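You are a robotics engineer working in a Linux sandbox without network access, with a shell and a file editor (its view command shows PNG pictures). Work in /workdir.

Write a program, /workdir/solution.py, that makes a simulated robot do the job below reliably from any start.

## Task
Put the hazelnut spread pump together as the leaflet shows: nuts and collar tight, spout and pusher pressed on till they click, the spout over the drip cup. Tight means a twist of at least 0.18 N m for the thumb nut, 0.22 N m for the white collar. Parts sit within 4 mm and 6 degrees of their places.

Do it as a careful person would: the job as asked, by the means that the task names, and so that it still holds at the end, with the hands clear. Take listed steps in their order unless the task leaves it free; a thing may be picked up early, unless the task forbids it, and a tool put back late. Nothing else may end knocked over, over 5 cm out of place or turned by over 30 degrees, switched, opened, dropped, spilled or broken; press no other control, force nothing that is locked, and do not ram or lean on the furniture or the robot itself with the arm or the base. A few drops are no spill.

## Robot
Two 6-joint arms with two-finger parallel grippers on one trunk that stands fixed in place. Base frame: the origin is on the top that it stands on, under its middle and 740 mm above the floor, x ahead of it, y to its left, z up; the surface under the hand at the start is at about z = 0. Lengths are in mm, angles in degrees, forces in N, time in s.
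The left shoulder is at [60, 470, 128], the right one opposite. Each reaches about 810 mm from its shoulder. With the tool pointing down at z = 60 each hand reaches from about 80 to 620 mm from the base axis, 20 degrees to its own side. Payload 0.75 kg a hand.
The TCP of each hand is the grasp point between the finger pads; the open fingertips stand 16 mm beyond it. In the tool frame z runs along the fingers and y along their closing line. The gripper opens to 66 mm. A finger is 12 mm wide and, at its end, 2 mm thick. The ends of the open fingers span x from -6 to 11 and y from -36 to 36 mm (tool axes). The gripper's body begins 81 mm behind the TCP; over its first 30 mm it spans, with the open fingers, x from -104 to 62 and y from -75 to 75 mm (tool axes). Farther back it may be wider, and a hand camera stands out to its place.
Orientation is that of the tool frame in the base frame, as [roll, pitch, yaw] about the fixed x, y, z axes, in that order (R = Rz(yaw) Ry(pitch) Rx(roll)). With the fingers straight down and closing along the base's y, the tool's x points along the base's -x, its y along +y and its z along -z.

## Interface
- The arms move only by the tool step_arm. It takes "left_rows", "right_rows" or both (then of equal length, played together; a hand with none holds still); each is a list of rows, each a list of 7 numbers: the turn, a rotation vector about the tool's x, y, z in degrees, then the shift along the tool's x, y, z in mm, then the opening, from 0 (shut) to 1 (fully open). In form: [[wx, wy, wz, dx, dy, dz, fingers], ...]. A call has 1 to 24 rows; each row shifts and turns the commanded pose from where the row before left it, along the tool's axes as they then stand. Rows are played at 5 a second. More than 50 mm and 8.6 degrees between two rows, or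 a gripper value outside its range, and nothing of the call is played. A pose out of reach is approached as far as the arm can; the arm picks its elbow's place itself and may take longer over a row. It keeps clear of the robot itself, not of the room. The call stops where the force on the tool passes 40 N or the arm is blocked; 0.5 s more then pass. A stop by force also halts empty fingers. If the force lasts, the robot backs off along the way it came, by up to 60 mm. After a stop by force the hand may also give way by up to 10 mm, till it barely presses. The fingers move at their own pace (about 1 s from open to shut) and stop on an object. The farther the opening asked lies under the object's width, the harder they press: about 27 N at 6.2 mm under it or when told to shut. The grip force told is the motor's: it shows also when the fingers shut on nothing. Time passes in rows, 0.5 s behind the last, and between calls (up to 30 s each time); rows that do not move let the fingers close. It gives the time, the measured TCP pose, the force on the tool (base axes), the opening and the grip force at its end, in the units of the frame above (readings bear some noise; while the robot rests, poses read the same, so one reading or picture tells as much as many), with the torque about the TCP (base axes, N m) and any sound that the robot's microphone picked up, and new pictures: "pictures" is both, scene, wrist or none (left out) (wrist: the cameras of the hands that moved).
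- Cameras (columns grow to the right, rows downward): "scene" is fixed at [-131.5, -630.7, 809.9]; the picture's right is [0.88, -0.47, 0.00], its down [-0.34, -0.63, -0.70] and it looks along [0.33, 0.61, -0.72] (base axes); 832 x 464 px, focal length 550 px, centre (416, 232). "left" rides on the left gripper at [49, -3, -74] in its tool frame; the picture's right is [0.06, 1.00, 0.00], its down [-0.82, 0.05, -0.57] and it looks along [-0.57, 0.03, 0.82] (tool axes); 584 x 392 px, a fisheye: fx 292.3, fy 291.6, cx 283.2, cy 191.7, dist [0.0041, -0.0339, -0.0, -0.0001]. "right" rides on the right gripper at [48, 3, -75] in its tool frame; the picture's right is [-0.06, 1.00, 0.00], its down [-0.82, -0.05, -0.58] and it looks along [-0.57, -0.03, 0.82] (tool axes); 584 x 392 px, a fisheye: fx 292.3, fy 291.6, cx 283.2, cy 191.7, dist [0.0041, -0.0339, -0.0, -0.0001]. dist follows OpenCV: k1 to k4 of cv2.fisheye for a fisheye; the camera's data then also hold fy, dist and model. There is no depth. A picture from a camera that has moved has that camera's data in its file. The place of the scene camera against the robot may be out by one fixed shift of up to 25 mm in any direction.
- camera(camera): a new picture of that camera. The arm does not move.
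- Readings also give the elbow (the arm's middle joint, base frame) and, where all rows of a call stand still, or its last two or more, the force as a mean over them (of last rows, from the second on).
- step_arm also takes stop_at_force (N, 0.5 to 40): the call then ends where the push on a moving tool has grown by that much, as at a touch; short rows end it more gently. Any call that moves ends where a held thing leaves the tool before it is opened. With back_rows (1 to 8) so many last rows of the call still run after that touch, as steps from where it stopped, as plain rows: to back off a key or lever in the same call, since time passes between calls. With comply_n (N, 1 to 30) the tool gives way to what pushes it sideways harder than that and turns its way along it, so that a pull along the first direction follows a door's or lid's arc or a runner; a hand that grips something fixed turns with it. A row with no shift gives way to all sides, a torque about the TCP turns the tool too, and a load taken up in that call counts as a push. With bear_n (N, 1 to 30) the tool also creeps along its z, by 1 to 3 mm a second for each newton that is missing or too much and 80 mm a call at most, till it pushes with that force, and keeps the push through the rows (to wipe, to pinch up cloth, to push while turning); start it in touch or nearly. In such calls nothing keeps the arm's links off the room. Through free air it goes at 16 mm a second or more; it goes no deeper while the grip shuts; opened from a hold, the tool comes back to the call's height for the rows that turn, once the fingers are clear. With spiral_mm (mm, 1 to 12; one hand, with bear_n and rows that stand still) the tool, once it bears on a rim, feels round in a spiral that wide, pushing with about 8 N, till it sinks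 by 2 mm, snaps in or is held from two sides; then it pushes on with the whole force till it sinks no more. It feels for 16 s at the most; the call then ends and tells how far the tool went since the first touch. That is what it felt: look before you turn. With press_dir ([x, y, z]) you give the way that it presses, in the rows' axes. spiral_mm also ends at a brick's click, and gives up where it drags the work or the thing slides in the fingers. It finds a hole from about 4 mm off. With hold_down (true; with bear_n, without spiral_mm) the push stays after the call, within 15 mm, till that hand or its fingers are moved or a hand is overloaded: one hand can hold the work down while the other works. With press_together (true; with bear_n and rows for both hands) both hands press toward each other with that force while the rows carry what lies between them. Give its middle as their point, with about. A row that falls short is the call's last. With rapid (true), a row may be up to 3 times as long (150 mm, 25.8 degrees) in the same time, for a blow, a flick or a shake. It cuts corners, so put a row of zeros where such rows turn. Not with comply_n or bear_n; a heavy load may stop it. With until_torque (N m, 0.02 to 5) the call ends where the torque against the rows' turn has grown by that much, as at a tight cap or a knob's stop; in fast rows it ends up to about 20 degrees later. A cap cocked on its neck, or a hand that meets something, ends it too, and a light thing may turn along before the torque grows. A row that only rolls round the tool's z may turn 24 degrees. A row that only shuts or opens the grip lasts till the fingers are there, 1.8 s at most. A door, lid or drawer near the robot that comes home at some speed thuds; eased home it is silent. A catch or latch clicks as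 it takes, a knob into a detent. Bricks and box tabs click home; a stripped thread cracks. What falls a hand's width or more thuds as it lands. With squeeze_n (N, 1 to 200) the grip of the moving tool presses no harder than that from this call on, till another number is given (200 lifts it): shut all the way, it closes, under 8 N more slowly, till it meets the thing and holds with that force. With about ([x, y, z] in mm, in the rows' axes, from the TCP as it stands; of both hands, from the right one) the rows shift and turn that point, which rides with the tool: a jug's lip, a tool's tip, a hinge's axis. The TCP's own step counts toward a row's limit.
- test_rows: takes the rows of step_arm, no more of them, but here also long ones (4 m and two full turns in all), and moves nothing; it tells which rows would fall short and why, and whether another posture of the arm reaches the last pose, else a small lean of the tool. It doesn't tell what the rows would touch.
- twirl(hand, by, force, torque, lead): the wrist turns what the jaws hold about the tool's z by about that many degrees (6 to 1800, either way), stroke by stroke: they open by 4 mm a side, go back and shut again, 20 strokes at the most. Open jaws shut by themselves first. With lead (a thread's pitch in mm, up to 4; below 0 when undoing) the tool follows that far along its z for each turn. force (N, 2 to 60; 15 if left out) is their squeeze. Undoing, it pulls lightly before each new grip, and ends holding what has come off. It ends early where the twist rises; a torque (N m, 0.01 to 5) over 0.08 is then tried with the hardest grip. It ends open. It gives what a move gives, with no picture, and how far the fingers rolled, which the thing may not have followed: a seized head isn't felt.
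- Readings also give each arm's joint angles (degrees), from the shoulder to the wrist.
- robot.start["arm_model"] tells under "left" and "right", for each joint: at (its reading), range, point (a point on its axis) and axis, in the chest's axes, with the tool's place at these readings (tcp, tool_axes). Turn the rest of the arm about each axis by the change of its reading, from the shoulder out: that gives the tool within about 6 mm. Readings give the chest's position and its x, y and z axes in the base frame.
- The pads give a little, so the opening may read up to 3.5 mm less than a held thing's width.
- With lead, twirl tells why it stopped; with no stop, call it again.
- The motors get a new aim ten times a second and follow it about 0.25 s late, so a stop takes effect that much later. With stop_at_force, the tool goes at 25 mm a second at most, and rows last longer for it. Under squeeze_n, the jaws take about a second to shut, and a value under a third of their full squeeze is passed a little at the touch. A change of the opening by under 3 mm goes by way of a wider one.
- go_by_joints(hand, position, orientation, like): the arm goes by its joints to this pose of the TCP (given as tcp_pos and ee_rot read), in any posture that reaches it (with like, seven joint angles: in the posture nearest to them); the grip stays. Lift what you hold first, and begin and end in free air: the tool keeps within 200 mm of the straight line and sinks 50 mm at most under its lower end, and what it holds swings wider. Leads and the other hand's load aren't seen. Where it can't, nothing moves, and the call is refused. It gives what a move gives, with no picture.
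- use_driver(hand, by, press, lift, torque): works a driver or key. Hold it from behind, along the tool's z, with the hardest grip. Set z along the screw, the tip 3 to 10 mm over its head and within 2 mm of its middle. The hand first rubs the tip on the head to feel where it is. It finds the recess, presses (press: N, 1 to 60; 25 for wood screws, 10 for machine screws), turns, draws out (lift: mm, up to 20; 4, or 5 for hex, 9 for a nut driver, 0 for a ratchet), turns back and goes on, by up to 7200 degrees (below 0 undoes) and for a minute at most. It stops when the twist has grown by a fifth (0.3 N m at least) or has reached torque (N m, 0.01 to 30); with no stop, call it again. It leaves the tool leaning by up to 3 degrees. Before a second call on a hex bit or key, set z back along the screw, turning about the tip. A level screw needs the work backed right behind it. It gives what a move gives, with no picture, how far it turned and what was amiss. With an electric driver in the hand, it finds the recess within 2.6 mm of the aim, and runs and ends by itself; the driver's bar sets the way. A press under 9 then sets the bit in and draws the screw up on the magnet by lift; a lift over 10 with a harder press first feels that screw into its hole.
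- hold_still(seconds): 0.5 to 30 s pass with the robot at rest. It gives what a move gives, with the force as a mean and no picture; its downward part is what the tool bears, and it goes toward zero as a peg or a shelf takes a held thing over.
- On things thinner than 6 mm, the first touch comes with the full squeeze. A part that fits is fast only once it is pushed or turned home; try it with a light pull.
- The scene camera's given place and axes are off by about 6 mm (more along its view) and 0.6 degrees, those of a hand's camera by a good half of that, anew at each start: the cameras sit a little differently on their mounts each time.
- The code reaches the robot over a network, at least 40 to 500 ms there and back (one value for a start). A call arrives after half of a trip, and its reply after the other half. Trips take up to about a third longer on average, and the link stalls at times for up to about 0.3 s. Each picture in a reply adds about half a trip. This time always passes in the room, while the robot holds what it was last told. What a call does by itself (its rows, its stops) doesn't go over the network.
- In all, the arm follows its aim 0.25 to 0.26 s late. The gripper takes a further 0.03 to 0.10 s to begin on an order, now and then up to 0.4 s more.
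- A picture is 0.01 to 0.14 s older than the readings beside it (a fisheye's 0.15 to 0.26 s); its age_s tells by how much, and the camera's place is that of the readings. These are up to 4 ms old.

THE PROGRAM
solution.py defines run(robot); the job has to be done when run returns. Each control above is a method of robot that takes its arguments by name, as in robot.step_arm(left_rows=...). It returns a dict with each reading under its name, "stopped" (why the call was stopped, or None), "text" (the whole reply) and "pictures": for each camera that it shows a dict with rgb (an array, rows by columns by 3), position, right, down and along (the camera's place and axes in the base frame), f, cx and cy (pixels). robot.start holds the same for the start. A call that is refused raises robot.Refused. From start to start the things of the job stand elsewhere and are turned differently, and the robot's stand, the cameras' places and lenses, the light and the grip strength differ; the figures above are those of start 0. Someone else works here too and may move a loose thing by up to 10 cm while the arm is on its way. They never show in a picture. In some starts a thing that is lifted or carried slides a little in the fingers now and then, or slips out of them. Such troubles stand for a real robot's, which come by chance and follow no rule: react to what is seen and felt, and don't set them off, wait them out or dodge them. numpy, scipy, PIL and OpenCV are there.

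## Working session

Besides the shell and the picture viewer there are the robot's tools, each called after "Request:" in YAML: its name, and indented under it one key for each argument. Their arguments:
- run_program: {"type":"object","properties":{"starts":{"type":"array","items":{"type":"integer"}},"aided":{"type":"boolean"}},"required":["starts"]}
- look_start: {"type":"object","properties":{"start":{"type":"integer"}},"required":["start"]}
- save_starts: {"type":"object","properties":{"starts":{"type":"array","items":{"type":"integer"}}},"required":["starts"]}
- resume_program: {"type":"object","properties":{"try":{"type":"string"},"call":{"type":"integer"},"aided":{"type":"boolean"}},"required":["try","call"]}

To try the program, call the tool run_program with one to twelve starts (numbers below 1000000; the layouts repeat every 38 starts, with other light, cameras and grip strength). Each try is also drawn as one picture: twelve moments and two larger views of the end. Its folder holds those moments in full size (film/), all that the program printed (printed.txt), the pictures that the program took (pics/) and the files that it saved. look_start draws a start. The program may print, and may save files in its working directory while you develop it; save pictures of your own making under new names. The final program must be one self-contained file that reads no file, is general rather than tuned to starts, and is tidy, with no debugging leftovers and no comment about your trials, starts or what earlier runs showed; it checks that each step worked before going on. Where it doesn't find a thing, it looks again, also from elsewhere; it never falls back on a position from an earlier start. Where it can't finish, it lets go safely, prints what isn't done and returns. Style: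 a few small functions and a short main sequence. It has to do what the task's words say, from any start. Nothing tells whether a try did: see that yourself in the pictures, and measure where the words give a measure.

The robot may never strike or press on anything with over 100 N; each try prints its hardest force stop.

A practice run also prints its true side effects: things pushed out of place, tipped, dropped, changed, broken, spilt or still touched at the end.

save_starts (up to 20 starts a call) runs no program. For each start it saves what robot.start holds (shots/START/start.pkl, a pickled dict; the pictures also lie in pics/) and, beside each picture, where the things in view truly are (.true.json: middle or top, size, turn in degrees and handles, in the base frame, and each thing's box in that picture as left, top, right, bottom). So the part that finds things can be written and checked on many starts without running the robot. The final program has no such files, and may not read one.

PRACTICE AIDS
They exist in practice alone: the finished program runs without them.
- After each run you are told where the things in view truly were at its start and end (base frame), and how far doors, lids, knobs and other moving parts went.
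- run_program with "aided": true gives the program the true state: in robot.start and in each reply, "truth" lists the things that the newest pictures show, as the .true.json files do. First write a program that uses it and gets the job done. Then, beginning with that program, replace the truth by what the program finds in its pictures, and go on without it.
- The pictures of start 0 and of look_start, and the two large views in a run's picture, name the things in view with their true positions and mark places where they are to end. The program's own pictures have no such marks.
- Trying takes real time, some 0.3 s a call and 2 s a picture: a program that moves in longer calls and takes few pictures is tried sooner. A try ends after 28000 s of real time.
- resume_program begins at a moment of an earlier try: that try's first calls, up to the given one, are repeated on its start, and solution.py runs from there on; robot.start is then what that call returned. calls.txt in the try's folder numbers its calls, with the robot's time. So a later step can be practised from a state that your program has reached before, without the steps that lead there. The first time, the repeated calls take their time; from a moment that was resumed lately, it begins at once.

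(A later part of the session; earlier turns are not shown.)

```bash
cd /workdir; cat src/a_geometry.py src/b_things.py
```

```text
"""Puts the hazelnut spread pump together as its leaflet shows.

The hand cameras survey the table and calibrate the arms. Then each part is
found, gripped, measured in the fingers, brought to its place and checked there.
Lengths are in mm, angles in degrees; a pose is a 4 x 4 matrix.
"""
import collections
import contextlib
import functools
import itertools
import re

import cv2
import numpy as np
from numpy.linalg import inv, norm
from scipy.linalg import block_diag
from scipy.optimize import least_squares
from scipy.spatial.transform import Rotation


class Trouble(Exception):
    """A step did not work out."""


# ---------------------------------------------------------------- poses and arms

SIDES = {"left": 1, "right": -1}
UPPER_ARM, FOREARM, WRIST, CRANK = 305.94, 300.0, 199.7, 11.31
JOINT_RANGE = np.array([(-175, 175), (-104, 70), (2, 178), (-175, 175), (-105, 126), (-175, 175)])


def shift(x=0.0, y=0.0, z=0.0):
    pose = np.tile(np.eye(4), np.broadcast(x, y, z).shape + (1, 1))
    pose[..., 0, 3], pose[..., 1, 3], pose[..., 2, 3] = x, y, z
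    return pose


def turn(axis, angle):
    i, j = {"x": (1, 2), "y": (2, 0), "z": (0, 1)}[axis]
    pose, angle = np.tile(np.eye(4), np.shape(angle) + (1, 1)), np.radians(angle)
    pose[..., i, i] = pose[..., j, j] = np.cos(angle)
    pose[..., j, i], pose[..., i, j] = np.sin(angle), -np.sin(angle)
    return pose


def raised(pose, height):
    return shift(z=height) @ pose


def moved_to(pose, point):
    return shift(*point - pose[:3, 3]) @ pose


def heading(pose):
    return np.degrees(np.arctan2(pose[1, 0], pose[0, 0]))


def upright(pose):
    """That pose, standing flat on the table."""
    return shift(*pose[:2, 3]) @ turn("z", heading(pose))


def about(pivot, move):
    """A move, given in a pivot's frame, as one in the base frame."""
    return pivot @ move @ inv(pivot)


def as_pose(steps):
    """Rotation vector and shift (six numbers) to a pose."""
    steps = np.array(steps, float)
    pose = shift(*steps[..., 3:].T)
    pose[..., :3, :3] = Rotation.from_rotvec(steps[..., :3], degrees=True).as_matrix()
    return pose


def as_steps(pose):
    return np.concatenate([Rotation.from_matrix(pose[..., :3, :3]).as_rotvec(degrees=True), pose[..., :3, 3]], -1)


def carry(pose, points):
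    return np.asarray(points, float) @ np.swapaxes(pose[..., :3, :3], -1, -2) + (
        pose[:3, 3] if pose.ndim == 2 else pose[..., None, :3, 3])


def unit(vectors):
    return vectors / (norm(vectors, axis=-1, keepdims=True) + 1e-12)


def grid(*axes):
    return [a.ravel() for a in np.meshgrid(*axes, indexing="ij")]


def links(side, joints):
    """Poses of the elbow, the wrist and the tool."""
    q = np.moveaxis(np.asarray(joints, float), -1, 0)
    elbow = shift(60, 470 * side, 128) @ turn("z", -side * q[0]) @ turn("y", q[1]) @ shift(60, 0, 300)
    wrist = elbow @ turn("y", q[2]) @ turn("z", -side * q[3]) @ shift(z=FOREARM) @ turn("y", q[4])
    return elbow, wrist, wrist @ turn("z", -side * q[5]) @ shift(z=WRIST)


def joints_for(side, tool):
    """Joint angles (elbow up) for tool poses, and the wrist's distance from the shoulder."""
    x, y, z = np.moveaxis(tool[..., :3, 3] - WRIST * tool[..., :3, 2] - (60, 470 * side, 128), -1, 0)
    reach = np.sqrt(x * x + y * y + z * z)
    d = np.clip(reach, 20, UPPER_ARM + FOREARM - 0.5)
    bearing = np.degrees(np.arctan2(y, x))
    lean = np.degrees(np.arctan2(np.hypot(x, y), z) - np.arccos((UPPER_ARM**2 + d * d - FOREARM**2) / (2 * UPPER_ARM * d)))
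    bend = 180 - np.degrees(np.arccos((UPPER_ARM**2 + FOREARM**2 - d * d) / (2 * UPPER_ARM * FOREARM)))
    rest = turn("y", -lean - bend) @ turn("z", -bearing) @ tool
    wrist = np.degrees([-side * np.arctan2(rest[..., 1, 2], rest[..., 0, 2]), np.arccos(np.clip(rest[..., 2, 2], -1, 1)),
                        -side * np.arctan2(rest[..., 2, 1], -rest[..., 2, 0])])
    return np.stack([-side * bearing, lean - CRANK, bend + CRANK, *wrist], -1), reach


class Arm:
    """An arm's kinematics, with the errors of its readings as far as they are known."""

    def __init__(self, name, reply):
        self.name, self.side, self.reply = name, SIDES[name], reply
        self.shoulder = np.array([60.0, 470 * self.side, 128])
        self.errors = np.zeros(12)  # six joint offsets, the base's shift, the camera's turn
        picture = reply["pictures"][name]
        camera = shift(*picture["position"])
        camera[:3, :3] = Rotation.from_matrix(np.array([picture[k] for k in ("right", "down", "along")]).T).as_matrix()
        self.sighted = inv(self.reading()) @ camera

    def reading(self):
        pose = shift(*self.reply[self.name + "_tcp_pos"])
        pose[:3, :3] = Rotation.from_euler("xyz", self.reply[self.name + "_ee_rot"], degrees=True).as_matrix()
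        return pose

    def joints(self):
        return joints_for(self.side, self.reading())[0]

    def gap(self):
        return self.reply[self.name + "_finger_gap"]

    def tool(self, joints=None):
        joints = self.joints() if joints is None else joints
        return shift(*self.errors[6:9]) @ links(self.side, joints + self.errors[:6])[2]

    def solve(self, tool):
        joints, reach = joints_for(self.side, shift(*-self.errors[6:9]) @ tool)
        return joints - self.errors[:6], reach

    def mount(self):
        return shift(z=8) @ as_pose([*self.errors[9:], 0, 0, -8]) @ self.sighted
# ---------------------------------------------------------------- things

def stretch(start, end, count):
    """Points along a line, each with the step that it stands for."""
    step = (np.array(end, float) - start) / count
    return np.hstack([start + np.outer(np.arange(count) + 0.5, step), np.tile(step, (count, 1))])


def rim(size, height):
    """Points and steps around a circle (size is its radius) or a rectangle (its half widths)."""
    if np.isscalar(size):
        count = int(24 + size)
        angle = np.arange(count) * 2 * np.pi / count
        x, y, step = size * np.cos(angle), size * np.sin(angle), 2 * np.pi / count
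        return np.c_[x, y, 0 * x + height, -y * step, x * step, 0 * x]
    corners = np.array([(1, 1, 1), (-1, 1, 1), (-1, -1, 1), (1, -1, 1)]) * (*size, height)
    return np.vstack([stretch(corners[i - 1], corners[i], int(8 + size[1 - i % 2] / 4)) for i in range(4)])


class Solid:
    """A cylinder, a box or (without height) a ball, along the z of its place. Without a colour it shows no edges."""

    def __init__(self, colour, size, low, high, bore=0, place=np.eye(4)):
        self.colour, self.size, self.low, self.high, self.bore, self.place = colour, size, low, high, bore, place
        self.round, self.ball = np.isscalar(size), low == high
        self.rims = [rim(size, low), rim(size, high)] + ([rim(bore, high)] if bore else [])

    def edges(self, eye):
        """Points and steps along the edges and, as seen from the eye, the outline."""
        if self.ball:
            to_eye = eye - (0, 0, self.low)
            share = min(self.size**2 / (to_eye @ to_eye), 0.9)
            facing = turn("z", np.degrees(np.arctan2(eye[1], eye[0]))) @ turn("y", np.degrees(np.arccos(unit(to_eye)[2])))
            outline = rim(self.size * np.sqrt(1 - share), share * norm(to_eye))
            return np.hstack([carry(shift(z=self.low) @ facing, outline[:, :3]), outline[:, 3:] @ facing[:3, :3].T])
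        if self.round:
            angles = np.arctan2(eye[1], eye[0]) + np.arccos(min(1, self.size / (np.hypot(*eye[:2]) + 1e-9))) * np.array([1, -1])
            feet = self.size * np.c_[np.cos(angles), np.sin(angles)]
        else:
            feet = np.array([(1, 1), (-1, 1), (-1, -1), (1, -1)]) * self.size
        count = int(4 + (self.high - self.low) / 5)
        return np.vstack(self.rims + [stretch((*foot, self.low), (*foot, self.high), count) for foot in feet])

    def hides(self, eye, points):
        """Which points it hides from the eye."""
        way = points - eye + 1e-9

        def between(axis, low, high):
            a, b = (low - eye[axis]) / way[:, axis], (high - eye[axis]) / way[:, axis]
            return np.minimum(a, b), np.maximum(a, b)

        def within(size, margin):
            if np.isscalar(size):
                a, b = (way[:, :2] ** 2).sum(1), way[:, :2] @ eye[:2]
                root = np.sqrt(np.maximum(b * b - a * (eye[:2] @ eye[:2] - (size + margin) ** 2), 0))
                return (-b - root) / a, (-b + root) / a
            (a, b), (c, d) = (between(i, -size[i] - margin, size[i] + margin) for i in (0, 1))
            return np.maximum(a, c), np.minimum(b, d)

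        core = 0.65 * self.size if self.ball else -0.1
        (a, b), (c, d) = within(core if self.ball else self.size, -0.1), between(2, self.low - core, self.high + core)
        enters, leaves = np.maximum(np.maximum(a, c), 0), np.minimum(np.minimum(b, d), 1 - 0.3 / norm(way, axis=1))
        a, b = within(self.bore, 0.1) if self.bore else (1, 0)
        return (leaves > enters + 1e-6) & ~((a <= enters) & (b >= leaves))

    def distance(self, points):
        """How far points lie outside of it (negative inside), its bore counting as filled."""
        x, y, z = np.moveaxis(points, -1, 0)
        if self.ball:
            return np.sqrt(x * x + y * y + (z - self.low) ** 2) - self.size
        outside = [np.hypot(x, y) - self.size] if self.round else [abs(x) - self.size[0], abs(y) - self.size[1]]
        outside.append(np.maximum(self.low - z, z - self.high))
        return np.sqrt(sum(np.maximum(o, 0) ** 2 for o in outside)) + np.minimum(np.max(outside, 0), 0)


class Coil(Solid):
    """The spring: a tube from afar; from near by, ten turns of wire that hide nothing, the first and the last one closed."""

    def edges(self, eye):
        if norm(eye - (0, 0, 35)) > 200:
            return super().edges(eye)
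        turns = np.linspace(-5, 5, 161)
        wire = np.c_[-10.9 * np.sin(2 * np.pi * turns), 10.9 * np.cos(2 * np.pi * turns), 35 + 2 * turns + 6.05 * turns.clip(-4, 4)]
        steps = np.gradient(wire, axis=0)
        return np.vstack([np.c_[wire + half * unit(np.cross(steps, wire - eye)), steps] for half in (0.75, -0.75)])

    def hides(self, eye, points):
        return super().hides(eye, points) & (norm(eye - (0, 0, 35)) > 200)


STUDS, NOWHERE, FOOT = [shift(x=72), shift(x=-72)], shift(z=-1000), 105
SHAPES = {
    "housing": [Solid("light", (88, 66), 0, 82.5, 50.5), Solid("light", (42, 38), 0, 9, (36.5, 29), shift(y=-102)),
                Solid("light", (60, 0.1), 37, 73, 0, shift(y=-66)), Solid(None, 51, 0, 13)]
    + [Solid("light", *size, 0, stud) for stud in STUDS for size in ((8, 82.5, 105), (2.8, 105, 127))],
    "drip cup": [Solid("dark", (34, 26.2), 0, 17.8)],
    "liner": [Solid("yellow", 48.75, 0, 93, 46.9)],
    "cover": [Solid("dark", (88, 52), 0, 5.8), Solid("dark", 20.6, 11.3, 23, 16.8), Solid(None, 19.5, 5.8, 11.3, 16.8)]
    + [Solid("dark", 3.65, 5.6, 5.81, 0, stud) for stud in STUDS],
    "thumb nut": [Solid("yellow", 13.6, 5.3, 16, 3.2), Solid("yellow", 10.4, 0, 5.3)],
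    "barrel": [Solid("light", 16, 2, 108), Solid("light", 20.7, 108, 122, 13.8), Solid(None, 14, 0, 2)],
    "ball": [Solid("light", 7.8, 8, 8)],
    "spring": [Coil("light", 11.8, 0.5, 69.5, 10.2)],
    "piston": [Solid("blue", 12.3, 0, 17.1), Solid("light", 5.9, 17.1, 91.5)],
    "collar": [Solid("light", 27.1, 0, 28, 6.45)],
    "portion ring": [Solid("red", 11.9, 0, 15.9, 6.35)],
    "spout": [Solid("light", 13.4, 0, 25.4), Solid("light", 5, 25.4, 37), Solid(None, 4.8, 0, 20, 0, shift(y=-102)),
              Solid("light", 4.85, 13.4, 102, 0, shift(z=18.2) @ turn("x", 90.4))],
    "pusher": [Solid("brown", 20, 7.2, 17.2), Solid("brown", 10, 0, 7.2),
               Solid("brown", 19.5, 0, 0, 0, shift(z=17.2) @ np.diag([1, 1, 0.2, 1]))],
    "block": [Solid("light", (120, 30), 0, 28)]
    + [Solid("dark", size, 27.8, 28.01, 0, shift(x)) for x, size in ((-90, 17), (-25, 13), (35, 13))],
    "leaflet": [Solid("light", (210, 1.5), 0, 305, 0, shift(y=-95) @ turn("x", -30)), Solid("light", (210, 96), 0, 3.5)],
    "stand": [Solid("dark", 52, 0, 110), Solid("dark", 32, 0, 520, 0, shift(z=107) @ turn("y", -18.5))]
    + [Solid("dark", FOOT, 0, 220, 0, shift(60, y)) for y in (470, -470)],
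}


class Thing:
    """Something that stands on the table, sits on another thing or is held in a hand."""

    def __init__(self, name, pose=None):
        self.name, self.solids, self.base, self.place, self.seat = name, SHAPES[name], None, pose, None
        self.coloured = [s for s in self.solids if s.colour]
        self.hull = np.vstack([carry(s.place, s.edges(np.array([1e4, 0, 0]))[:, :3]) for s in self.solids])
        self.middle = (self.hull.min(0) + self.hull.max(0)) / 2
        self.radius = norm(self.hull - self.middle, axis=1).max()
        self.missed_at, self.gripped_as = [], []
        self.round = all(s.round and np.allclose(s.place[:2, 2:], 0) for s in self.solids)

    @property
    def pose(self):
        return self.place if self.base is None else self.base.pose @ self.place

    def put(self, pose, base=None):
        self.base, self.place = base, pose if base is None else inv(base.pose) @ pose

    def centre(self):
        return carry(self.pose, self.middle)

    def resting(self, tilt):
        """Its pose when it rests on the table with that tilt, its middle over the origin."""
        pose = tilt @ shift(*-self.middle)
        return shift(z=-carry(pose, self.hull)[:, 2].min()) @ pose

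    def lay_down(self):
        pose = upright(self.pose) if self.pose[2, 2] > 0.9 else self.pose
        self.put(raised(pose, -carry(pose, self.hull)[:, 2].min()))

    def unspin(self, earlier):
        """Hands its turn about its axis since an earlier pose over to its solids, so that a grip planned for it stays the same."""
        spin = turn("z", heading(inv(earlier) @ self.pose))
        self.place = self.place @ inv(spin)
        for solid in self.solids:
            solid.place = spin @ solid.place

    def miss(self):
        """It is not where it was taken to be: that spot counts for less when it is looked for again."""
        self.missed_at.append(self.centre())
        self.put(NOWHERE)

    def rides_on(self, other):
        return self is other or self.base is other

    def edges(self, eye):
        found = []
        for solid in self.coloured:
            pose = self.pose @ solid.place
            edges = solid.edges(carry(inv(pose), eye))
            found.append(np.hstack([carry(pose, edges[:, :3]), edges[:, 3:] @ pose[:3, :3].T]))
        return np.vstack(found)

    def hides(self, eye, points):
        to_centre, hidden = self.centre() - eye, np.zeros(len(points), bool)
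        near = norm(np.cross(unit(points - eye), to_centre), axis=1) < self.radius
        for solid in self.solids if near.any() else ():
            back = inv(self.pose @ solid.place)
            hidden[near] |= solid.hides(carry(back, eye), carry(back, points[near]))
        return hidden

    def distance(self, points):
        return np.min([s.distance(carry(inv(self.pose @ s.place), points)) for s in self.solids], 0)
```

```bash
cd /workdir; cat src/f_planning.py
```

```text
# ---------------------------------------------------------------- planning

TURNS = np.arange(0, 360, 10)
LEANS = np.array([(lean, 0) for lean in (*range(-48, 49, 8), 60, 75, 90)]  # each with how far the hand keeps short of the part
                 + [(lean, short) for lean in (-48, -32, 32, 48) for short in (4, 8, 12)])
WORK_RANGE = np.array([(-25, 125), (-30, 66), (6, 165), (-120, 120), (15, 122), (-171, 171)])
APPROACH_GAP, RELEASE_GAP, SWING = 18, 10, 20
Grip = collections.namedtuple("Grip", "height width wall", defaults=[0])
Move = collections.namedtuple("Move", "cost hand grip end")
GRIPS = {"drip cup": Grip(12.5, 2.4, (26.5, 34)), "liner": Grip(79, 2.6, 47.8), "cover": Grip(17, 43), "thumb nut": Grip(12.5, 26.3),
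         "barrel": Grip(118, 40.5), "ball": Grip(11, 15.5), "spring": Grip(60, 23), "piston": Grip(80, 11.5), "collar": Grip(18, 54),
         "portion ring": Grip(12.5, 23.5), "spout": Grip(36, 10), "pusher": Grip(14, 39.5)}


def grips_of(part):
    """The tool's poses in a part's frame, by turn about the part's axis and by lean, and what speaks against each."""
    height, width, wall = GRIPS[part.name]
    turns, ways, sides = np.meshgrid(TURNS, range(len(LEANS)), [1, -1] if wall else [0], indexing="ij")
    (leans, short), off = np.moveaxis(LEANS[ways], -1, 0), np.resize(wall, 2)[turns // 90 % 2] * sides
    heights = np.minimum(height + np.minimum(abs(leans), 40) / 20, np.where(leans > 50, part.hull[:, 2].max() - 4, np.inf))
    poses = (turn("z", turns) @ shift(-np.sign(leans) * short, off, heights)
             @ turn("y", 180 - leans) @ shift(z=-3.5 * (leans > 50)) @ inv(GRIP_POINT))
    cost = (leans / np.where(leans > 0, 24, 12)) ** 2 + np.where((turns % 90 > 0) & (not np.isscalar(wall)), np.inf, 0)
    cost += np.where((short > 0) & (not 20 < width < 30), np.inf, 4 * short)
    cost += 2 * np.cos(np.radians(turns)) ** 2 * (part.name == "cover")  # it cannot rock along the closing line
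    balls = BODY_BALLS if wall else np.vstack([BODY_BALLS, finger_balls(width + 4)])
    for solid in part.solids:
        cost[(solid.distance(carry(inv(solid.place) @ poses, balls[:, :3])) < balls[:, 3]).any(-1)] = np.inf
    return poses.reshape(len(TURNS), -1, 4, 4), cost.reshape(len(TURNS), -1)


class Bench:
    """The robot's hands and all that is known of the table."""

    def __init__(self, robot):
        self.robot, self.hands = robot, [Hand(robot, name) for name in SIDES]
        self.hands[0].other, self.hands[1].other = self.hands[::-1]
        self.scene, self.table, self.surveys, self.troubled = [], None, 0, False

    def named(self, name):
        return [thing for thing in self.scene if thing.name == name]

    @property
    def housing(self):
        return self.named("housing")[0]

    def clearance(self, hand, joints, gap, apart=None, load=()):
        """How near the arm, with points of a load in the tool's frame, comes to anything at each of these joint angles."""
        elbow, wrist, tool = shift(*hand.errors[6:9]) @ np.array(links(hand.side, joints + hand.errors[:6]))
        balls = np.vstack([finger_balls(gap), BODY_BALLS] + [(*point, 3) for point in load])
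        forearm = np.linspace(elbow[:, :3, 3], wrist[:, :3, 3], 6, axis=1)
        points, radii = np.hstack([carry(tool, balls[:, :3]), forearm]), np.r_[balls[:, 3], [45] * 6]
        walls = np.where(points[..., 0] > 100, 60 - self.table.distance(carry(inv(self.table.place), points)), 99)
        room = np.minimum(3 * points[..., 2] - 2 * radii, walls)
        for thing in self.scene:
            near = norm(points - thing.centre(), axis=-1) < thing.radius + 90
            if thing is not apart and near.any():
                room[near] = np.minimum(room[near], thing.distance(points[near]))
        return (room - radii).min(1)

    def strain(self, hand, part, tools, lift, gap, slant=0.15):
        """What speaks against each of these tool poses, to be reached from so much above; infinite where one won't do."""
        cost = np.where(abs(tools[..., 2, 1]) < slant, 0.0, np.inf)
        for height in (lift, lift / 2, 0):
            joints, reach = hand.solve(raised(tools, height))
            cost[((joints < WORK_RANGE[:, 0]) | (joints > WORK_RANGE[:, 1])).any(-1) | (reach > FARTHEST)] = np.inf
            left = np.isfinite(cost)
            if left.any():
                room = self.clearance(hand, joints[left], gap, part)
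                cost[left] += (np.where(room < -4, np.inf, 3 / (1 + room.clip(0)) - 5 * room.clip(None, 0)) + (np.maximum(reach[left] - 555, 0) / 45) ** 2
                               + (joints[left, 3] / 120) ** 2 + (joints[left, 5] / 250) ** 2)
        return cost

    def choose_grip(self, part, start, end, lift):
        """The best Move of a part from one pose to another, or to one that looks alike."""
        grips, cost = grips_of(part)
        width, best = GRIPS[part.name].width, Move(np.inf, None, None, None)
        opened = min(width + APPROACH_GAP, WIDEST)
        alike = range(len(TURNS)) if part.round else [0] if part.name == "spout" else [0, len(TURNS) // 2]
        for hand in self.hands:
            taking = cost + self.strain(hand, part, start @ grips, 45, opened)
            for earlier in part.gripped_as:
                taking += 2 * np.exp(-norm((start @ grips - earlier)[..., :3, :3], axis=(-1, -2)) ** 2 / 0.6)
            if np.isfinite(taking).any():
                leaving = self.strain(hand, part, end @ grips, lift, min(width + RELEASE_GAP, WIDEST))
                both = np.array([taking + np.roll(leaving, -k, 0) for k in alike])
                while both.min() < best.cost:
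                    k, i, j = np.unravel_index(both.argmin(), both.shape)
                    if hand.may_reach(start @ grips[i, j], opened):
                        best = Move(both.min(), hand, grips[i, j], end @ turn("z", TURNS[alike[k]]))
                    both[:, i, j] = np.inf
        return best

    def free_spots(self, part):
        """Upright poses on the table with room around them, first those that both hands reach well."""
        spots = np.transpose(grid(np.arange(100, 501, 25), np.arange(-400, 401, 25), [12]))
        room = np.min([t.distance(spots) for t in self.scene if not t.rides_on(part)]
                      + [-self.table.distance(carry(inv(self.table.place), spots))], 0)
        middle = part.middle * (1, 1, 0)
        spots = spots[room > norm((part.hull - middle)[:, :2], axis=1).max() + 25]
        while len(spots):
            spot = spots[norm((spots - (230, 0, 12)) * (1, 1.5, 0), axis=1).argmin()]
            spots = spots[norm(spots - spot, axis=1) > 70]
            for yaw in [0] if part.round else range(0, 360 if part.name == "spout" else 180, 60):
                yield shift(*spot[:2]) @ turn("z", yaw) @ shift(*-middle)

    def choose_ferry(self, part, end, lift):
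        """The first Move of two that take a part to a pose by way of the table, where an awkward grip matters less."""
        best, least = Move(np.inf, None, None, None), np.inf
        for count, spot in enumerate(self.free_spots(part)):
            if least < 5 + count / 2:
                break
            if (move := self.choose_grip(part, part.pose, spot, 45)).cost / 2 < least:
                if (cost := 2 + move.cost / 2 + self.choose_grip(part, spot, end, lift).cost) < least:
                    best, least = move, cost
        return best._replace(cost=least)

    def choose_stroke(self, part):
        """The hand, its pose in the part's frame and the rolls from there, for turning a part about its axis."""
        best, rolls, (height, width, _) = (0, None, None, None), np.arange(-150, 151, 10), GRIPS[part.name]
        seat = self.housing.pose @ part.seat
        for hand, lean, aside in itertools.product(self.hands, range(0, 43, 3), (0, 30, -30)):
            x, y, _ = carry(inv(seat), hand.shoulder)
            middle = (turn("z", np.degrees(np.arctan2(-y, -x)) + aside) @ shift(z=height + lean / 20)
                      @ turn("y", 180 - lean) @ shift(z=-GRIP_POINT[2, 3]))
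            tools = seat @ np.concatenate([middle @ turn("z", rolls), turn("z", [SWING, -SWING]) @ middle])
            fine = np.isfinite(self.strain(hand, part, tools, 8, width + RELEASE_GAP, min(0.27, 9 / width)))
            fine = fine[:-2] & fine[-2:].all()
            first, last = rolls[~fine & (rolls <= 0)].max(initial=-160) + 10, rolls[~fine & (rolls >= 0)].min(initial=160) - 10
            if first <= -20 <= 20 <= last and (merit := (last - first) / (1 + lean / 10 + abs(aside) / 200)) > best[0]:
                best = merit, hand, middle, (first, last)
        if not best[0]:
            raise Trouble(f"no hand can turn the {part.name}")
        return best[1:]

    def go_to(self, hand, pose):
        """Takes a hand to a pose, or somewhat above it, over everything; the other hand makes room."""
        if abs(hand.other.goal - REST).max() > 1:
            self.park(hand.other)
        across = self.way_across(hand, pose)
        hand.play(np.vstack([across, hand.rise(pose, max(hand.tool(across[-1])[2, 3] - pose[2, 3], 0))[-2::-1]]), still=3)

    def way_across(self, hand, pose):
        """Takes a hand up; gives its path from there to above a pose."""
        hand.start_anew()
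        load = carry(hand.load.place, hand.load.hull[::9]) if hand.load else np.zeros((0, 3))
        low, ways = np.vstack([finger_balls(hand.gap())[:, :3], BODY_BALLS[:, :3] * 1.2, load]), []
        for height, tuck in itertools.product(OVER_ALL + np.arange(0, 161, 40), (0, 0.5, 1)):
            up, down = (hand.rise(p, max(height - carry(p, low)[:, 2].min(), 0)) for p in (hand.pose, pose))
            between = (up[-1] + down[-1]) / 2
            between += tuck * (REST - between) * (0, 1, 1, 0, 1, 0)
            across = np.vstack([hand.arc(up[-1], between), hand.arc(between, down[-1])])
            ways.append((self.clearance(hand, np.vstack([up[-1:], across]), hand.gap(), hand.load, load).min(), up, across))
            if ways[-1][0] > 25:
                break
        room, up, across = max(ways, key=lambda way: way[0])
        if room < 25: note("travel", hand.name, len(ways), room)  # dev
        if room < 3:
            raise Trouble("there is no free way for the hand")
        hand.play(up[1:], still=0)
        hand.fix_aim()
        return across

    def park(self, hand):
        across = self.way_across(hand, hand.tool(REST))
        hand.play(np.vstack([across, hand.arc(across[-1], REST)]))
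```

```bash
cd /workdir; cat src/h_handling.py
```

```text
# ---------------------------------------------------------------- handling parts

SEARCH = ((0, 3), (1.5, 3), (-1.5, 4), (3, 4), (0, 6))  # offsets toward the camera, and how widely to feel round there


def take(bench, hand, part, grip):
    """Grips a part where it is and lifts it."""
    hand.opening = min(GRIPS[part.name].width + APPROACH_GAP, WIDEST)
    bench.go_to(hand, raised(part.pose @ grip, 40))
    shot = check_on_table(bench, hand, part)
    part.gripped_as.append(part.pose @ grip)
    hand.settle(part.pose @ grip, near=0.8)
    check_on_table(bench, hand, part, [shot])
    hand.settle(part.pose @ grip, near=2)
    hand.grip(0)
    aside = (inv(grip) @ inv(part.pose) @ hand.pose)[1, 3]
    out = (carry(part.pose, part.hull) - hand.shoulder) * (1, 1, 0)
    clear = shift(*unit(out.mean(0)) * max(FOOT - norm(out, axis=1).min(), 0))
    hand.load, hand.taken_from = part, (clear @ part.pose, part.base)
    part.put(shift(*hand.pose[:3, 1] * aside) @ part.pose, hand)
    if norm(clear[:3, 3]) > 10:  # it reaches under the arm's own foot
        hand.start_anew()
        hand.play(hand.solve(blend(raised(hand.pose, 3), raised(clear @ hand.pose, 5), np.linspace(0, 1, 8)))[0])
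    hand.lift(55)
    check_load(bench, hand)


def bring(bench, hand, pose):
    """Takes the load to a pose in free air and looks how it sits now; gives the picture."""
    bench.go_to(hand, pose @ inv(hand.load.place))
    return check_load(bench, hand)


def tips_of(part):
    """The points of a held part that have to hit their mark, in the tool's frame."""
    return (part.place @ np.array(STUDS if part.name == "cover" else [np.eye(4)]))[:, :3, 3]


def feel_round(hand, radius, off=(0, 0, 0)):
    """Rubs the load round from the wrist, in a spiral out and in again, and turns it to and fro a little."""
    centre, tip, poses = hand.meant(), tips_of(hand.load).mean(0), []
    for share in np.linspace(0, 1, 33)[1:]:
        turned = about(shift(*carry(centre, tip)), turn("z", 1.5 * np.sin(16 * np.pi * share))) @ centre
        poses.append(swung(turned, WRIST_POINT, tip, off + radius * np.sin(np.pi * share) * turn("z", 1000 * share)[:3, 0]))
    hand.play(hand.solve(np.array(poses))[0], still=3)


def descend(hand, target, entry, end):
    """Lowers the load till it bears on something or is past its end; gives its height over the target."""
    part, heights, clicks = hand.load, [np.inf], hand.clicks
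    tool, tip = target @ inv(part.place), tips_of(part).mean(0)
    while (height := part.pose[2, 3] - target[2, 3]) > end - 2.5 and hand.clicks == clicks:
        note("    lower", height, "push", hand.push(), (carry(hand.pose, tips_of(part)) - carry(tool, tips_of(part)))[:, :2].ravel(), as_steps(inv(tool) @ hand.pose)[:3], hand.joints() - hand.goal - hand.bias, things=[part])  # dev
        if not hand.holds():
            raise Trouble(f"the {part.name} has left the fingers")
        if hand.push() > (3 if height > heights[-1] - 1.2 else 6) or sum(h < height + 2 for h in heights) > 7:
            break
        heights.append(height)
        drop = 2.5 if height > entry - 5 or hand.push() > 1.5 else np.clip((height - end) / 2, 2.5, 12)
        hand.nudge(tool, tip, drop, 0.5 * (height > entry + 2))
    return height


def lower(bench, hand, target, entry, end, short=3.5):
    """Lowers the load, which enters at one height over the target and rests at another; it feels for the way in."""
    part, to_camera = hand.load, unit(hand.pose[:3, 0] * (1, 1, 0))
    for count, (aside, radius) in enumerate(SEARCH):
        shifted = shift(*aside * to_camera) @ target
        if outside := part.pose[2, 3] - target[2, 3] > entry - 10:
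            if count:
                hand.lift(15)
                check_load(bench, hand)
            hand.settle(raised(shifted, entry + 5) @ inv(part.place), tips_of(part))
        if descend(hand, shifted, entry, end) < end + short and part.name != "drip cup":  # its height tells too little
            return
        off = (carry(shifted @ inv(part.place), tips_of(part)) - carry(hand.pose, tips_of(part))).mean(0) * (1, 1, 0)
        note("   feel", aside, radius, off)  # dev
        feel_round(hand, radius, off * (outside and norm(off) < 4))
        if descend(hand, shifted, entry, end) < end + short:
            return
        hand.ease()
    raise Trouble(f"the {part.name} does not go in")


def press_home(hand, target):
    """Presses the load down, harder and harder, till it has clicked."""
    part, before = hand.load, np.inf
    tool, tip = target @ inv(part.place), tips_of(part).mean(0)
    for force in (12, 20, 30):
        for _ in range(20):
            height = part.pose[2, 3] - target[2, 3]
            note("    press", height, "push", hand.push(), (carry(hand.pose, tip) - carry(tool, tip))[:2], as_steps(inv(tool) @ hand.pose)[:3], hand.joints() - hand.goal - hand.bias, things=[part])  # dev
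            if hand.clicks or not hand.holds():
                return
            if hand.push() > force or height < -28:
                break
            blocked, before = height > before - 1 and hand.push() > 2, height
            hand.nudge(tool, tip, 0.5 if blocked else 2, 0.4, 2 * blocked)
        feel_round(hand, 2.5)


def let_go(hand):
    hand.load = None
    hand.ease()
    hand.grip(hand.gap() + RELEASE_GAP)
    hand.lift(50)


def set_down(bench, hand, pose, base=None):
    """Puts the load down on the table, or on a thing."""
    part = hand.load
    with contextlib.suppress(Trouble):
        bring(bench, hand, raised(pose, 30))
    if norm((part.pose - pose)[:2, 3]) < 20:
        with contextlib.suppress(Trouble):
            hand.settle(raised(pose, 8) @ inv(part.place), tips_of(part), near=1)
            any(descend(hand, pose, 0, 0) < 2.5 for _ in range(3))
    if norm((part.pose - pose)[:3, 3]) > 20:
        raise Trouble(f"the {part.name} cannot be put down")
    part.put(pose, base)
    let_go(hand)


def shut_on(hand, part, squeeze=200):
    hand.grip(0, squeeze)
    if not hand.spans(part):
        raise Trouble(f"the fingers have missed the {part.name}")


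def tighten(hand, part, axis):
    """Turns on in small steps, till the twist is well over what is asked for; gives the most twist and the turn."""
    thread, twists = THREADS[part.name], [0]
    shut_on(hand, part)
    while len(twists) < 9 and twists[-1] < 1.7 * thread.tight:
        hand.play([hand.solve(about(axis, turn("z", -thread.step)) @ hand.meant())[0]], still=1)
        twists.append(hand.twist())
    note("  tighten", np.round(twists, 2).tolist(), hand.gap(), hand.reply[hand.name + "_ft_force"], things=[part])  # dev
    return max(twists), thread.step * (len(twists) - 1)


def screw(bench, part):
    """Turns a part down its thread, stroke by stroke, and tightens it: the twist has to show in several grips."""
    hand, middle, (first, last) = bench.choose_stroke(part)
    thread, home, opened = THREADS[part.name], SEATS[part.name], GRIPS[part.name].width + RELEASE_GAP
    lean, twists, meets = np.degrees(np.arccos(min(-middle[2, 2], 1))), [], part.seat[2, 3] <= home
    note("strokes", hand.name, first, last, lean, hand.solve(bench.housing.pose @ part.seat @ middle))  # dev

    def axis():
        return moved_to(bench.housing.pose @ part.seat, part.pose[:3, 3])

    def roll():
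        return as_steps(inv(axis() @ middle) @ hand.meant())[2]

    hand.opening = min(opened, WIDEST)
    bench.go_to(hand, raised(axis() @ middle, 25))
    for count in range(int(500 * (part.seat[2, 3] - home) / thread.pitch / (last - first)) + 14):
        if count % 4 == 0:
            hand.roll(-roll(), still=3)
            measure_pump(bench, [hand.look()])
        begin = -SWING if meets else first if count else 0
        hand.roll(begin - roll(), still=2)
        if meets:
            start = axis() @ turn("z", SWING) @ middle
            hand.play(hand.arc(hand.goal, hand.solve(moved_to(start, hand.meant()[:3, 3]))[0]))
            hand.settle(start, near=0.9)
            twist, turned = tighten(hand, part, axis())
            if meets := twist > 0.5 * thread.tight:
                twists.append(twist)
            if sum(t > thread.tight * max(1.1, 1.6 - 0.08 * len(twists)) for t in twists) > 1 + lean / 12:
                let_go(hand)
                return check_seat(bench, hand, part)
        else:
            hand.settle(axis() @ middle @ turn("z", begin), near=1.1)
            shut_on(hand, part, thread.squeeze if lean < 7 else 12)
            to_go = 360 * (part.seat[2, 3] - home) / thread.pitch
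            stopped = not hand.roll(last - begin, 24 if count and to_go > last - begin + 100 else 10, until_torque=0.12)
            turned = (roll() - begin) * (1 - lean / 200)
            meets = to_go - turned < 400 * stopped
            note("  stroke", count, turned, stopped, meets, hand.twist(), (hand.pose - axis() @ middle)[:3, 3], hand.gap(), things=[part])  # dev
        part.place = part.seat = raised(part.seat, max(-thread.pitch * turned / 360, home - part.seat[2, 3]))
        hand.grip(opened)
        if norm((hand.pose - axis() @ middle)[:2, 3]) > 4:
            hand.lift(25)
    raise Trouble(f"the {part.name} does not get tight")


def point_spout(bench, top):
    """Turns the pump's top part, and the spout with it, till the spout points over the middle of the drip cup."""
    for _ in range(3):
        _, hand, grip, _ = bench.choose_grip(top, top.pose, bench.housing.pose @ top.seat, 25)
        if hand is None or abs(off := spout_angle(bench, view_pump(bench, hand, top.pose @ grip))) < 2:
            return
        hand.opening = GRIPS[top.name].width + APPROACH_GAP
        bench.go_to(hand, raised(top.pose @ grip, 25))
        hand.settle(top.pose @ grip, near=0.8)
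        shut_on(hand, top)
        hand.play([hand.solve(about(top.pose, turn("z", -off)) @ hand.meant())[0]], still=3)
        let_go(hand)
```

```bash
cd /workdir; cat src/i_job.py src/g_looking.py
```

```text
# ---------------------------------------------------------------- the job

Step = collections.namedtuple("Step", "name onto spot entry end")
Thread = collections.namedtuple("Thread", "pitch tight squeeze step")
SEATS = {"drip cup": 7, "liner": 13.5, "cover": 107, "thumb nut": 113, "barrel": 23, "ball": 30, "spring": 32, "piston": 99.5,
         "collar": 121, "portion ring": 149, "spout": 177.5, "pusher": 203}
THREADS = {"thumb nut": Thread(1, 0.18, 200, 5), "collar": Thread(2.7, 0.22, 16, 2.5)}
CLICKING = ("spout", "pusher")
STEPS = [Step("drip cup", "housing", (0, -102), 2, 0), Step("liner", "housing", (0, 0), 69, 0), Step("cover", "housing", (0, 0), 20, 0),
         Step("thumb nut", "housing", (72, 0), 14, 6), Step("thumb nut", "housing", (-72, 0), 14, 6),
         Step("barrel", "cover", (0, 0), 108, 0), Step("ball", "barrel", (0, 0), 116, 119), Step("spring", "barrel", (0, 0), 113, 68),
         Step("piston", "barrel", (0, 0), 45.5, 0), Step("collar", "piston", (0, 0), 47, 5.5), Step("portion ring", "piston", (0, 0), 42.5, 0),
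         Step("spout", "piston", (0, 0), 16, 0), Step("pusher", "spout", (0, 0), 12, 0)]


def target_of(bench, step, seat):
    """The seat in the pump, shifted with the top of the part that it goes onto."""
    onto, pose = bench.named(step.onto)[0], bench.housing.pose @ seat
    if onto is bench.housing:
        return pose
    top = (0, 0, onto.hull[:, 2].max())
    return shift(*(carry(onto.pose, top) - carry(bench.housing.pose @ onto.seat, top))[:2]) @ pose


def choose_move(bench, step, part):
    end = bench.housing.pose @ shift(*step.spot, SEATS[step.name] + step.end)
    return bench.choose_grip(part, part.pose, end, max(step.entry - step.end, 0) + 20)


def fetch(bench, step, part):
    """Takes a part in a grip that also suits its seat, if need be by way of the table; gives the seat as turned for that grip."""
    move = choose_move(bench, step, part)
    if part.name in ("spring", "portion ring") and part.pose[2, 2] < 0.5:
        end_for_end = shift(*part.middle) @ turn("y", 180) @ shift(*-part.middle)
        part.put(part.pose @ end_for_end)
        if move.cost < (other := choose_move(bench, step, part)).cost:
            part.put(part.pose @ end_for_end)
        move = min(move, other, key=lambda m: m.cost)
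    if move.cost > 5.5 and part.name != "ball":
        end = bench.housing.pose @ shift(*step.spot, SEATS[step.name] + step.end)
        ferry = bench.choose_ferry(part, end, max(step.entry - step.end, 0) + 20)
        note("ferry?", move.cost, ferry.cost)  # dev
        if ferry.cost < move.cost:
            note("== ferry", step.name, ferry.hand.name, ferry.end[:3, 3], "lean", np.degrees(np.arcsin(-ferry.grip[2, 0])))  # dev
            take(bench, ferry.hand, part, ferry.grip)
            set_down(bench, ferry.hand, ferry.end)
            move = choose_move(bench, step, part)
    if move.hand is None:
        part.miss()
        raise Trouble(f"no hand can take the {part.name} to its place")
    note("==", step.name, move.cost, move.hand.name, move.hand.solve(part.pose @ move.grip), move.hand.solve(move.end @ move.grip), "lean", np.degrees(np.arcsin(-move.grip[2, 0])))  # dev
    seat = raised(inv(bench.housing.pose) @ move.end, -step.end)
    view_pump(bench, move.hand, raised(move.end, step.entry - step.end) @ move.grip)
    take(bench, move.hand, part, move.grip)
    return seat


def insert(bench, step, part, seat):
    """Brings the held part into its seat and lets it go there."""
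    hand, housing = part.base, bench.housing
    shot = bring(bench, hand, raised(target_of(bench, step, seat), step.entry + 18))
    before = housing.pose  # dev
    fit([shot], bench.scene, [(housing, housing.pose @ shift(z=100), AS_BEFORE)], passes=(2.5, 1.5, 1))
    merit = match(housing, [shot], bench.scene, trust=30)
    note("  over", merit, as_steps(inv(before) @ housing.pose), shot=shot, things=[t for t in bench.scene if t.rides_on(housing)] + [part])  # dev
    if merit < SEEN:
        raise Trouble("the pump is not where it was")
    target, hand.clicks = target_of(bench, step, seat), 0
    if part.name in CLICKING:
        lower(bench, hand, target, step.entry, step.end, short=step.entry - 4)
        with contextlib.suppress(Trouble):
            press_home(hand, target)
        if not hand.clicks:
            raise Trouble(f"the {part.name} does not click")
    else:
        for _ in range(3):
            lower(bench, hand, target, step.entry, step.end)
            check_load(bench, hand)
            if part.pose[2, 3] - target[2, 3] < step.end + 5:
                break
        else:
            raise Trouble(f"the {part.name} slides in the fingers")
    part.base, part.place = housing, raised(seat, step.end * (part.name in THREADS))
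    part.seat = part.place
    let_go(hand)
    check_seat(bench, hand, part)


def clear_hands(bench):
    """Puts back what the hands hold, and takes them out of the way."""
    for hand in bench.hands:
        if hand.holds():
            hand.lift(40)
            set_down(bench, hand, *hand.taken_from)
        elif hand.opening == 0:
            if hand.load:
                hand.load.put(NOWHERE)
            let_go(hand)
    for hand in bench.hands:
        bench.park(hand)


def do_step(bench, step):
    """Does a step of the leaflet, as far as it is not done; after trouble it first looks over the table."""
    if bench.troubled:
        clear_hands(bench)
        find_things(bench, look_over_table(bench))
    loose = [t for t in bench.named(step.name) if t.base is not bench.housing]
    part = next((t for t in bench.named(step.name) if t not in loose and np.allclose(t.seat[:2, 3], step.spot)), None)
    if part is None:
        part = min(loose, key=lambda t: choose_move(bench, step, t).cost) if len(loose) > 1 else loose[0]
        insert(bench, step, part, fetch(bench, step, part))
    if part.name in THREADS:
        screw(bench, part)
    if part.name in CLICKING:
        point_spout(bench, part)


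def persist(work, bench, *details):
    """Does some work, trying again after trouble; tells whether it got done."""
    for attempt in range(ATTEMPTS):
        bench.troubled = attempt > 0
        try:
            work(bench, *details)
            return True
        except (Trouble, bench.robot.Refused) as trouble:
            print(f"Trouble: {trouble}")
            note("TROUBLE", trouble)  # dev
    return False


ATTEMPTS = 5


def run(robot):
    bench, to_do = Bench(robot), STEPS
    if persist(survey, bench):
        to_do = list(itertools.dropwhile(lambda step: persist(do_step, bench, step), STEPS))
        persist(clear_hands, bench)
    print("Not done: " + ", ".join(step.name for step in to_do) if to_do else "The pump is put together.")
# ---------------------------------------------------------------- keeping track of things

SURVEY = np.array([REST, (20, -5, 75, -10, 90, -90), (25, 5, 65, -20, 120, -110), (45, -10, 80, -15, 100, -110),
                   (65, 5, 70, -30, 95, -110), (72, -10, 80, -20, 110, -55), (80, -20, 90, 0, 115, 20), (50, 5, 65, 20, 115, 40),
                   (15, 10, 60, 30, 120, 60), (30, -10, 85, 25, 115, 25), (40, -20, 90, 0, 110, -45), (20, -10, 80, 5, 120, -45),
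                   (15, -20, 90, -5, 115, -20)])
LARGE = ["housing", "leaflet", "liner", "block", "cover", "barrel", "collar", "drip cup", "pusher"]
SMALL = ["portion ring", "thumb nut", "thumb nut", "piston", "spout", "spring"]
BALL_REST = shift(93, 0, 27)
AS_HELD, SLIPPED = (0.5, 0.5, 1, 0.25, 0.5, 0.25), (2, 4, 3, 3, 0.8, 3)
SLIPS = as_pose(np.transpose(grid([0], np.arange(-9, 9.1, 3), [0], np.arange(-5, 5.1), [0], np.arange(-5, 8.1))))
IN_VIEW, AS_BEFORE = (0.25, 0.25, 1, 3, 3, 1.5), (0.05, 0.05, 0.1, 0.4, 0.4, 0.3)
PLAY = collections.defaultdict(lambda: (0.5, 0.5, 0.01, 0.6, 0.6, 0.7), {
    "drip cup": (1, 1, 2, 1.5, 1.5, 1), "cover": (0.15, 0.15, 0.4, 0.6, 0.6, 0.3), "barrel": (0.2, 0.2, 0.01, 0.6, 0.6, 0.5),
    "piston": (2.5, 2.5, 0.01, 1, 1, 1.5), "spout": (2, 2, 4, 1, 1, 1.5), "pusher": (2, 2, 0.01, 1, 1, 1.5)})
SEEN = 0.27


def look_over_table(bench):
    """Pictures of the whole table, by one empty hand after the other; each time from somewhat other places."""
    shots, aside = [], np.sin(2.2 * bench.surveys) * np.array([6, 0, 0, 0, 0, -20])
    bench.surveys += 1
    for hand in [hand for hand in bench.hands if not hand.load]:
        hand.opening = WIDEST
        for joints in SURVEY + aside:
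            hand.play(hand.arc(hand.goal, joints), still=3)
            shots.append(hand.look())
        hand.play(hand.arc(hand.goal, REST), still=0)
    return shots


def find_things(bench, shots):
    """Finds all things on the table that these pictures do not show in their known places."""
    things = [thing for thing in bench.scene if thing.name != "stand"]
    for thing in things:
        if thing.base is None and thing.place is not NOWHERE and refit(thing, best_views(shots, thing.centre(), 7), bench.scene, 8) < 0.35:
            thing.put(NOWHERE)
    plan = Plan(shots, [thing for thing in things if thing.pose[2, 3] > -100])
    bench.table = bench.table or plan.table()
    for thing in [thing for thing in things if thing.place is NOWHERE]:
        merit = find(thing, plan, bench.scene, bench.table)
        note("found", thing.name, merit, thing.pose[:3, 3], thing.pose[2, 2], things=[thing])  # dev
        if thing.name == "ball" and merit < 0.2:
            thing.base, thing.place = bench.named("block")[0], BALL_REST


def survey(bench):
    """Calibrates the arms and finds all things."""
    for hand in bench.hands:
        hand.play(np.vstack([hand.arc(hand.goal, drawn_in := np.r_[hand.goal[0], REST[1:]]), hand.arc(drawn_in, REST)]))
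        hand.fix_aim()
    shots = look_over_table(bench)
    for hand in bench.hands:
        sight_camera(hand, [shot for shot in shots if shot.arm is hand])
    calibrate(bench.hands, shots)
    for hand in bench.hands:
        hand.table_tint = table_tint([shot for shot in shots if shot.arm is hand])
    large = [Thing(name, NOWHERE) for name in LARGE]
    bench.table, bench.scene = None, [Thing("stand", np.eye(4))] + large
    find_things(bench, shots)
    recalibrate(bench.hands, shots, bench.scene, [t for t in large if t.name != "leaflet" and t.place is not NOWHERE])
    bench.scene += [Thing(name, NOWHERE) for name in SMALL]
    find_things(bench, shots)
    bench.scene.append(ball := Thing("ball", BALL_REST))
    ball.base = bench.named("block")[0]


def check_on_table(bench, hand, part, earlier=()):
    """Finds a part anew close to where it was, and waits till it keeps still; gives the picture."""
    thing = part.base or part
    expected = thing.place
    for _ in range(5):
        before, shot = thing.centre(), hand.look()
        refit(thing, [*earlier, shot], bench.scene, 3 if earlier else 8, UNDER_HAND)
        seen = match(thing, [shot], bench.scene) > (0.6 * SEEN if earlier else SEEN)
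        note("  on table", match(thing, [shot], bench.scene), thing.centre() - before, shot=shot, things=[part])  # dev
        if seen and norm(thing.centre() - before) < 4:
            return shot
        if not seen and not earlier:
            break
        hand.call("hold_still", seconds=1)
        earlier = ()
    thing.put(expected)
    thing.miss()
    raise Trouble(f"the {part.name} is not where it was")


def check_load(bench, hand):
    """Finds how the load sits in the fingers: as before, unless another pose fits better by enough. Gives the picture."""
    part, shot, pivot, before, fits = hand.load, hand.look(), hand.pose @ GRIP_POINT, hand.load.place, []
    for spread, slips in ((AS_HELD, None), (SLIPPED, None), (SLIPPED, SLIPS)):
        part.place = before
        if slips is not None:
            slide(part, [shot], bench.scene, about(pivot, slips))
        fit([shot], bench.scene, [(part, pivot, spread)], passes=(2, 1.5, 1) if spread is AS_HELD else (4, 2.5, 1.5, 1))
        change = as_steps(about(shift(*-pivot[:3, 3]), part.pose @ inv(hand.pose @ before)))
        change[5] = max(change[5], -0.25 * change[5])  # sliding down is the likeliest
        doubt = 0.045 * (spread is SLIPPED) + norm(change) * (0.03 if part.name in ("drip cup", "ball", "spring") else 0.014)
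        fits.append((match(part, [shot], bench.scene), doubt, part.place))
    merit, _, part.place = max(fits, key=lambda f: f[0] - f[1])
    note("  load", np.array([f[0] for f in fits]).round(2).tolist(), hand.gap(), "kept" if part.place is fits[0][2] else "SLIP", as_steps(inv(GRIP_POINT) @ part.place @ inv(before) @ GRIP_POINT), shot=shot, things=[part])  # dev
    if not hand.holds() or merit < 0.15:
        raise Trouble(f"the {part.name} does not sit in the fingers")
    return shot


def measure_pump(bench, shots):
    """Finds the pump, and each part within its play, as these shots have it: so the arm's remaining errors drop out."""
    housing, parts, before = bench.housing, [t for t in bench.scene if t.base is bench.housing], bench.housing.pose
    housing.lay_down()
    for part in parts:
        part.place = part.seat
    slide(housing, shots, bench.scene, sideways(7))
    pivots = [(part, part.pose @ shift(z=110 * (part.name == "barrel")), PLAY[part.name]) for part in parts]
    fit(shots, bench.scene, [(housing, housing.pose @ shift(z=100), IN_VIEW)] + pivots, CAMERA_SLACK)
    merit = match(housing, shots, bench.scene)
    for shot in shots: note("  pump", merit, as_steps(inv(before) @ housing.pose), shot=shot, things=[housing] + parts, parts=True)  # dev
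    if merit < SEEN:
        housing.put(before)
        raise Trouble("the pump is not where it was")
    return shots


def view_pump(bench, hand, tool):
    """Measures the pump with the empty hand, from either side of a tool pose over it; gives the pictures."""
    spot = np.minimum(tool[:3, 3], (np.inf, np.inf, 100))
    for height, dip in sorted(itertools.product(range(25, 200, 20), range(0, 61, 15)), key=sum):
        dipped = tool @ about(shift(*WRIST_POINT), turn("y", dip))
        views = np.array([hand.rise(dipped @ shift(y=y), height)[-1] for y in (0, 35, -35)])
        _, down, along = carry(inv(hand.tool(views[0]) @ hand.mount()), spot)
        if down > -0.5 * along and bench.clearance(hand, views, WIDEST).min() > 15:
            break
    else:
        raise Trouble("the hand finds no view of the pump")
    note("view", height, dip)  # dev
    hand.opening, shots = WIDEST, []
    bench.go_to(hand, hand.tool(views[0]))
    for joints in views[1:]:
        hand.play(hand.arc(hand.goal, joints), still=3)
        shots.append(hand.look())
    return measure_pump(bench, shots)


def spout_angle(bench, shots):
    """How far the spout is turned from its place, by shots in which the pump has been measured."""
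    spout, = bench.named("spout")
    spout.place = spout.seat
    slide(spout, shots, bench.scene, about(spout.pose, turn("z", np.arange(-25, 25, 0.5))))
    fit(shots, bench.scene, [(spout, spout.pose, PLAY["spout"])])
    note("  spout", heading(spout.place), match(spout, shots, bench.scene), shot=shots[0], things=[spout])  # dev
    return heading(spout.place)


def check_seat(bench, hand, part):
    """Looks whether a part sits in the pump: from where the hand is and, in doubt, from elsewhere."""
    with contextlib.suppress(Trouble):
        if match(part, measure_pump(bench, [hand.look()]), bench.scene) > SEEN or part.name in ("ball", "spring"):
            return
    if match(part, view_pump(bench, hand, raised(hand.pose, -50)), bench.scene, trust=30) < SEEN:
        part.put(NOWHERE)
        raise Trouble(f"the {part.name} is not in its place")
```

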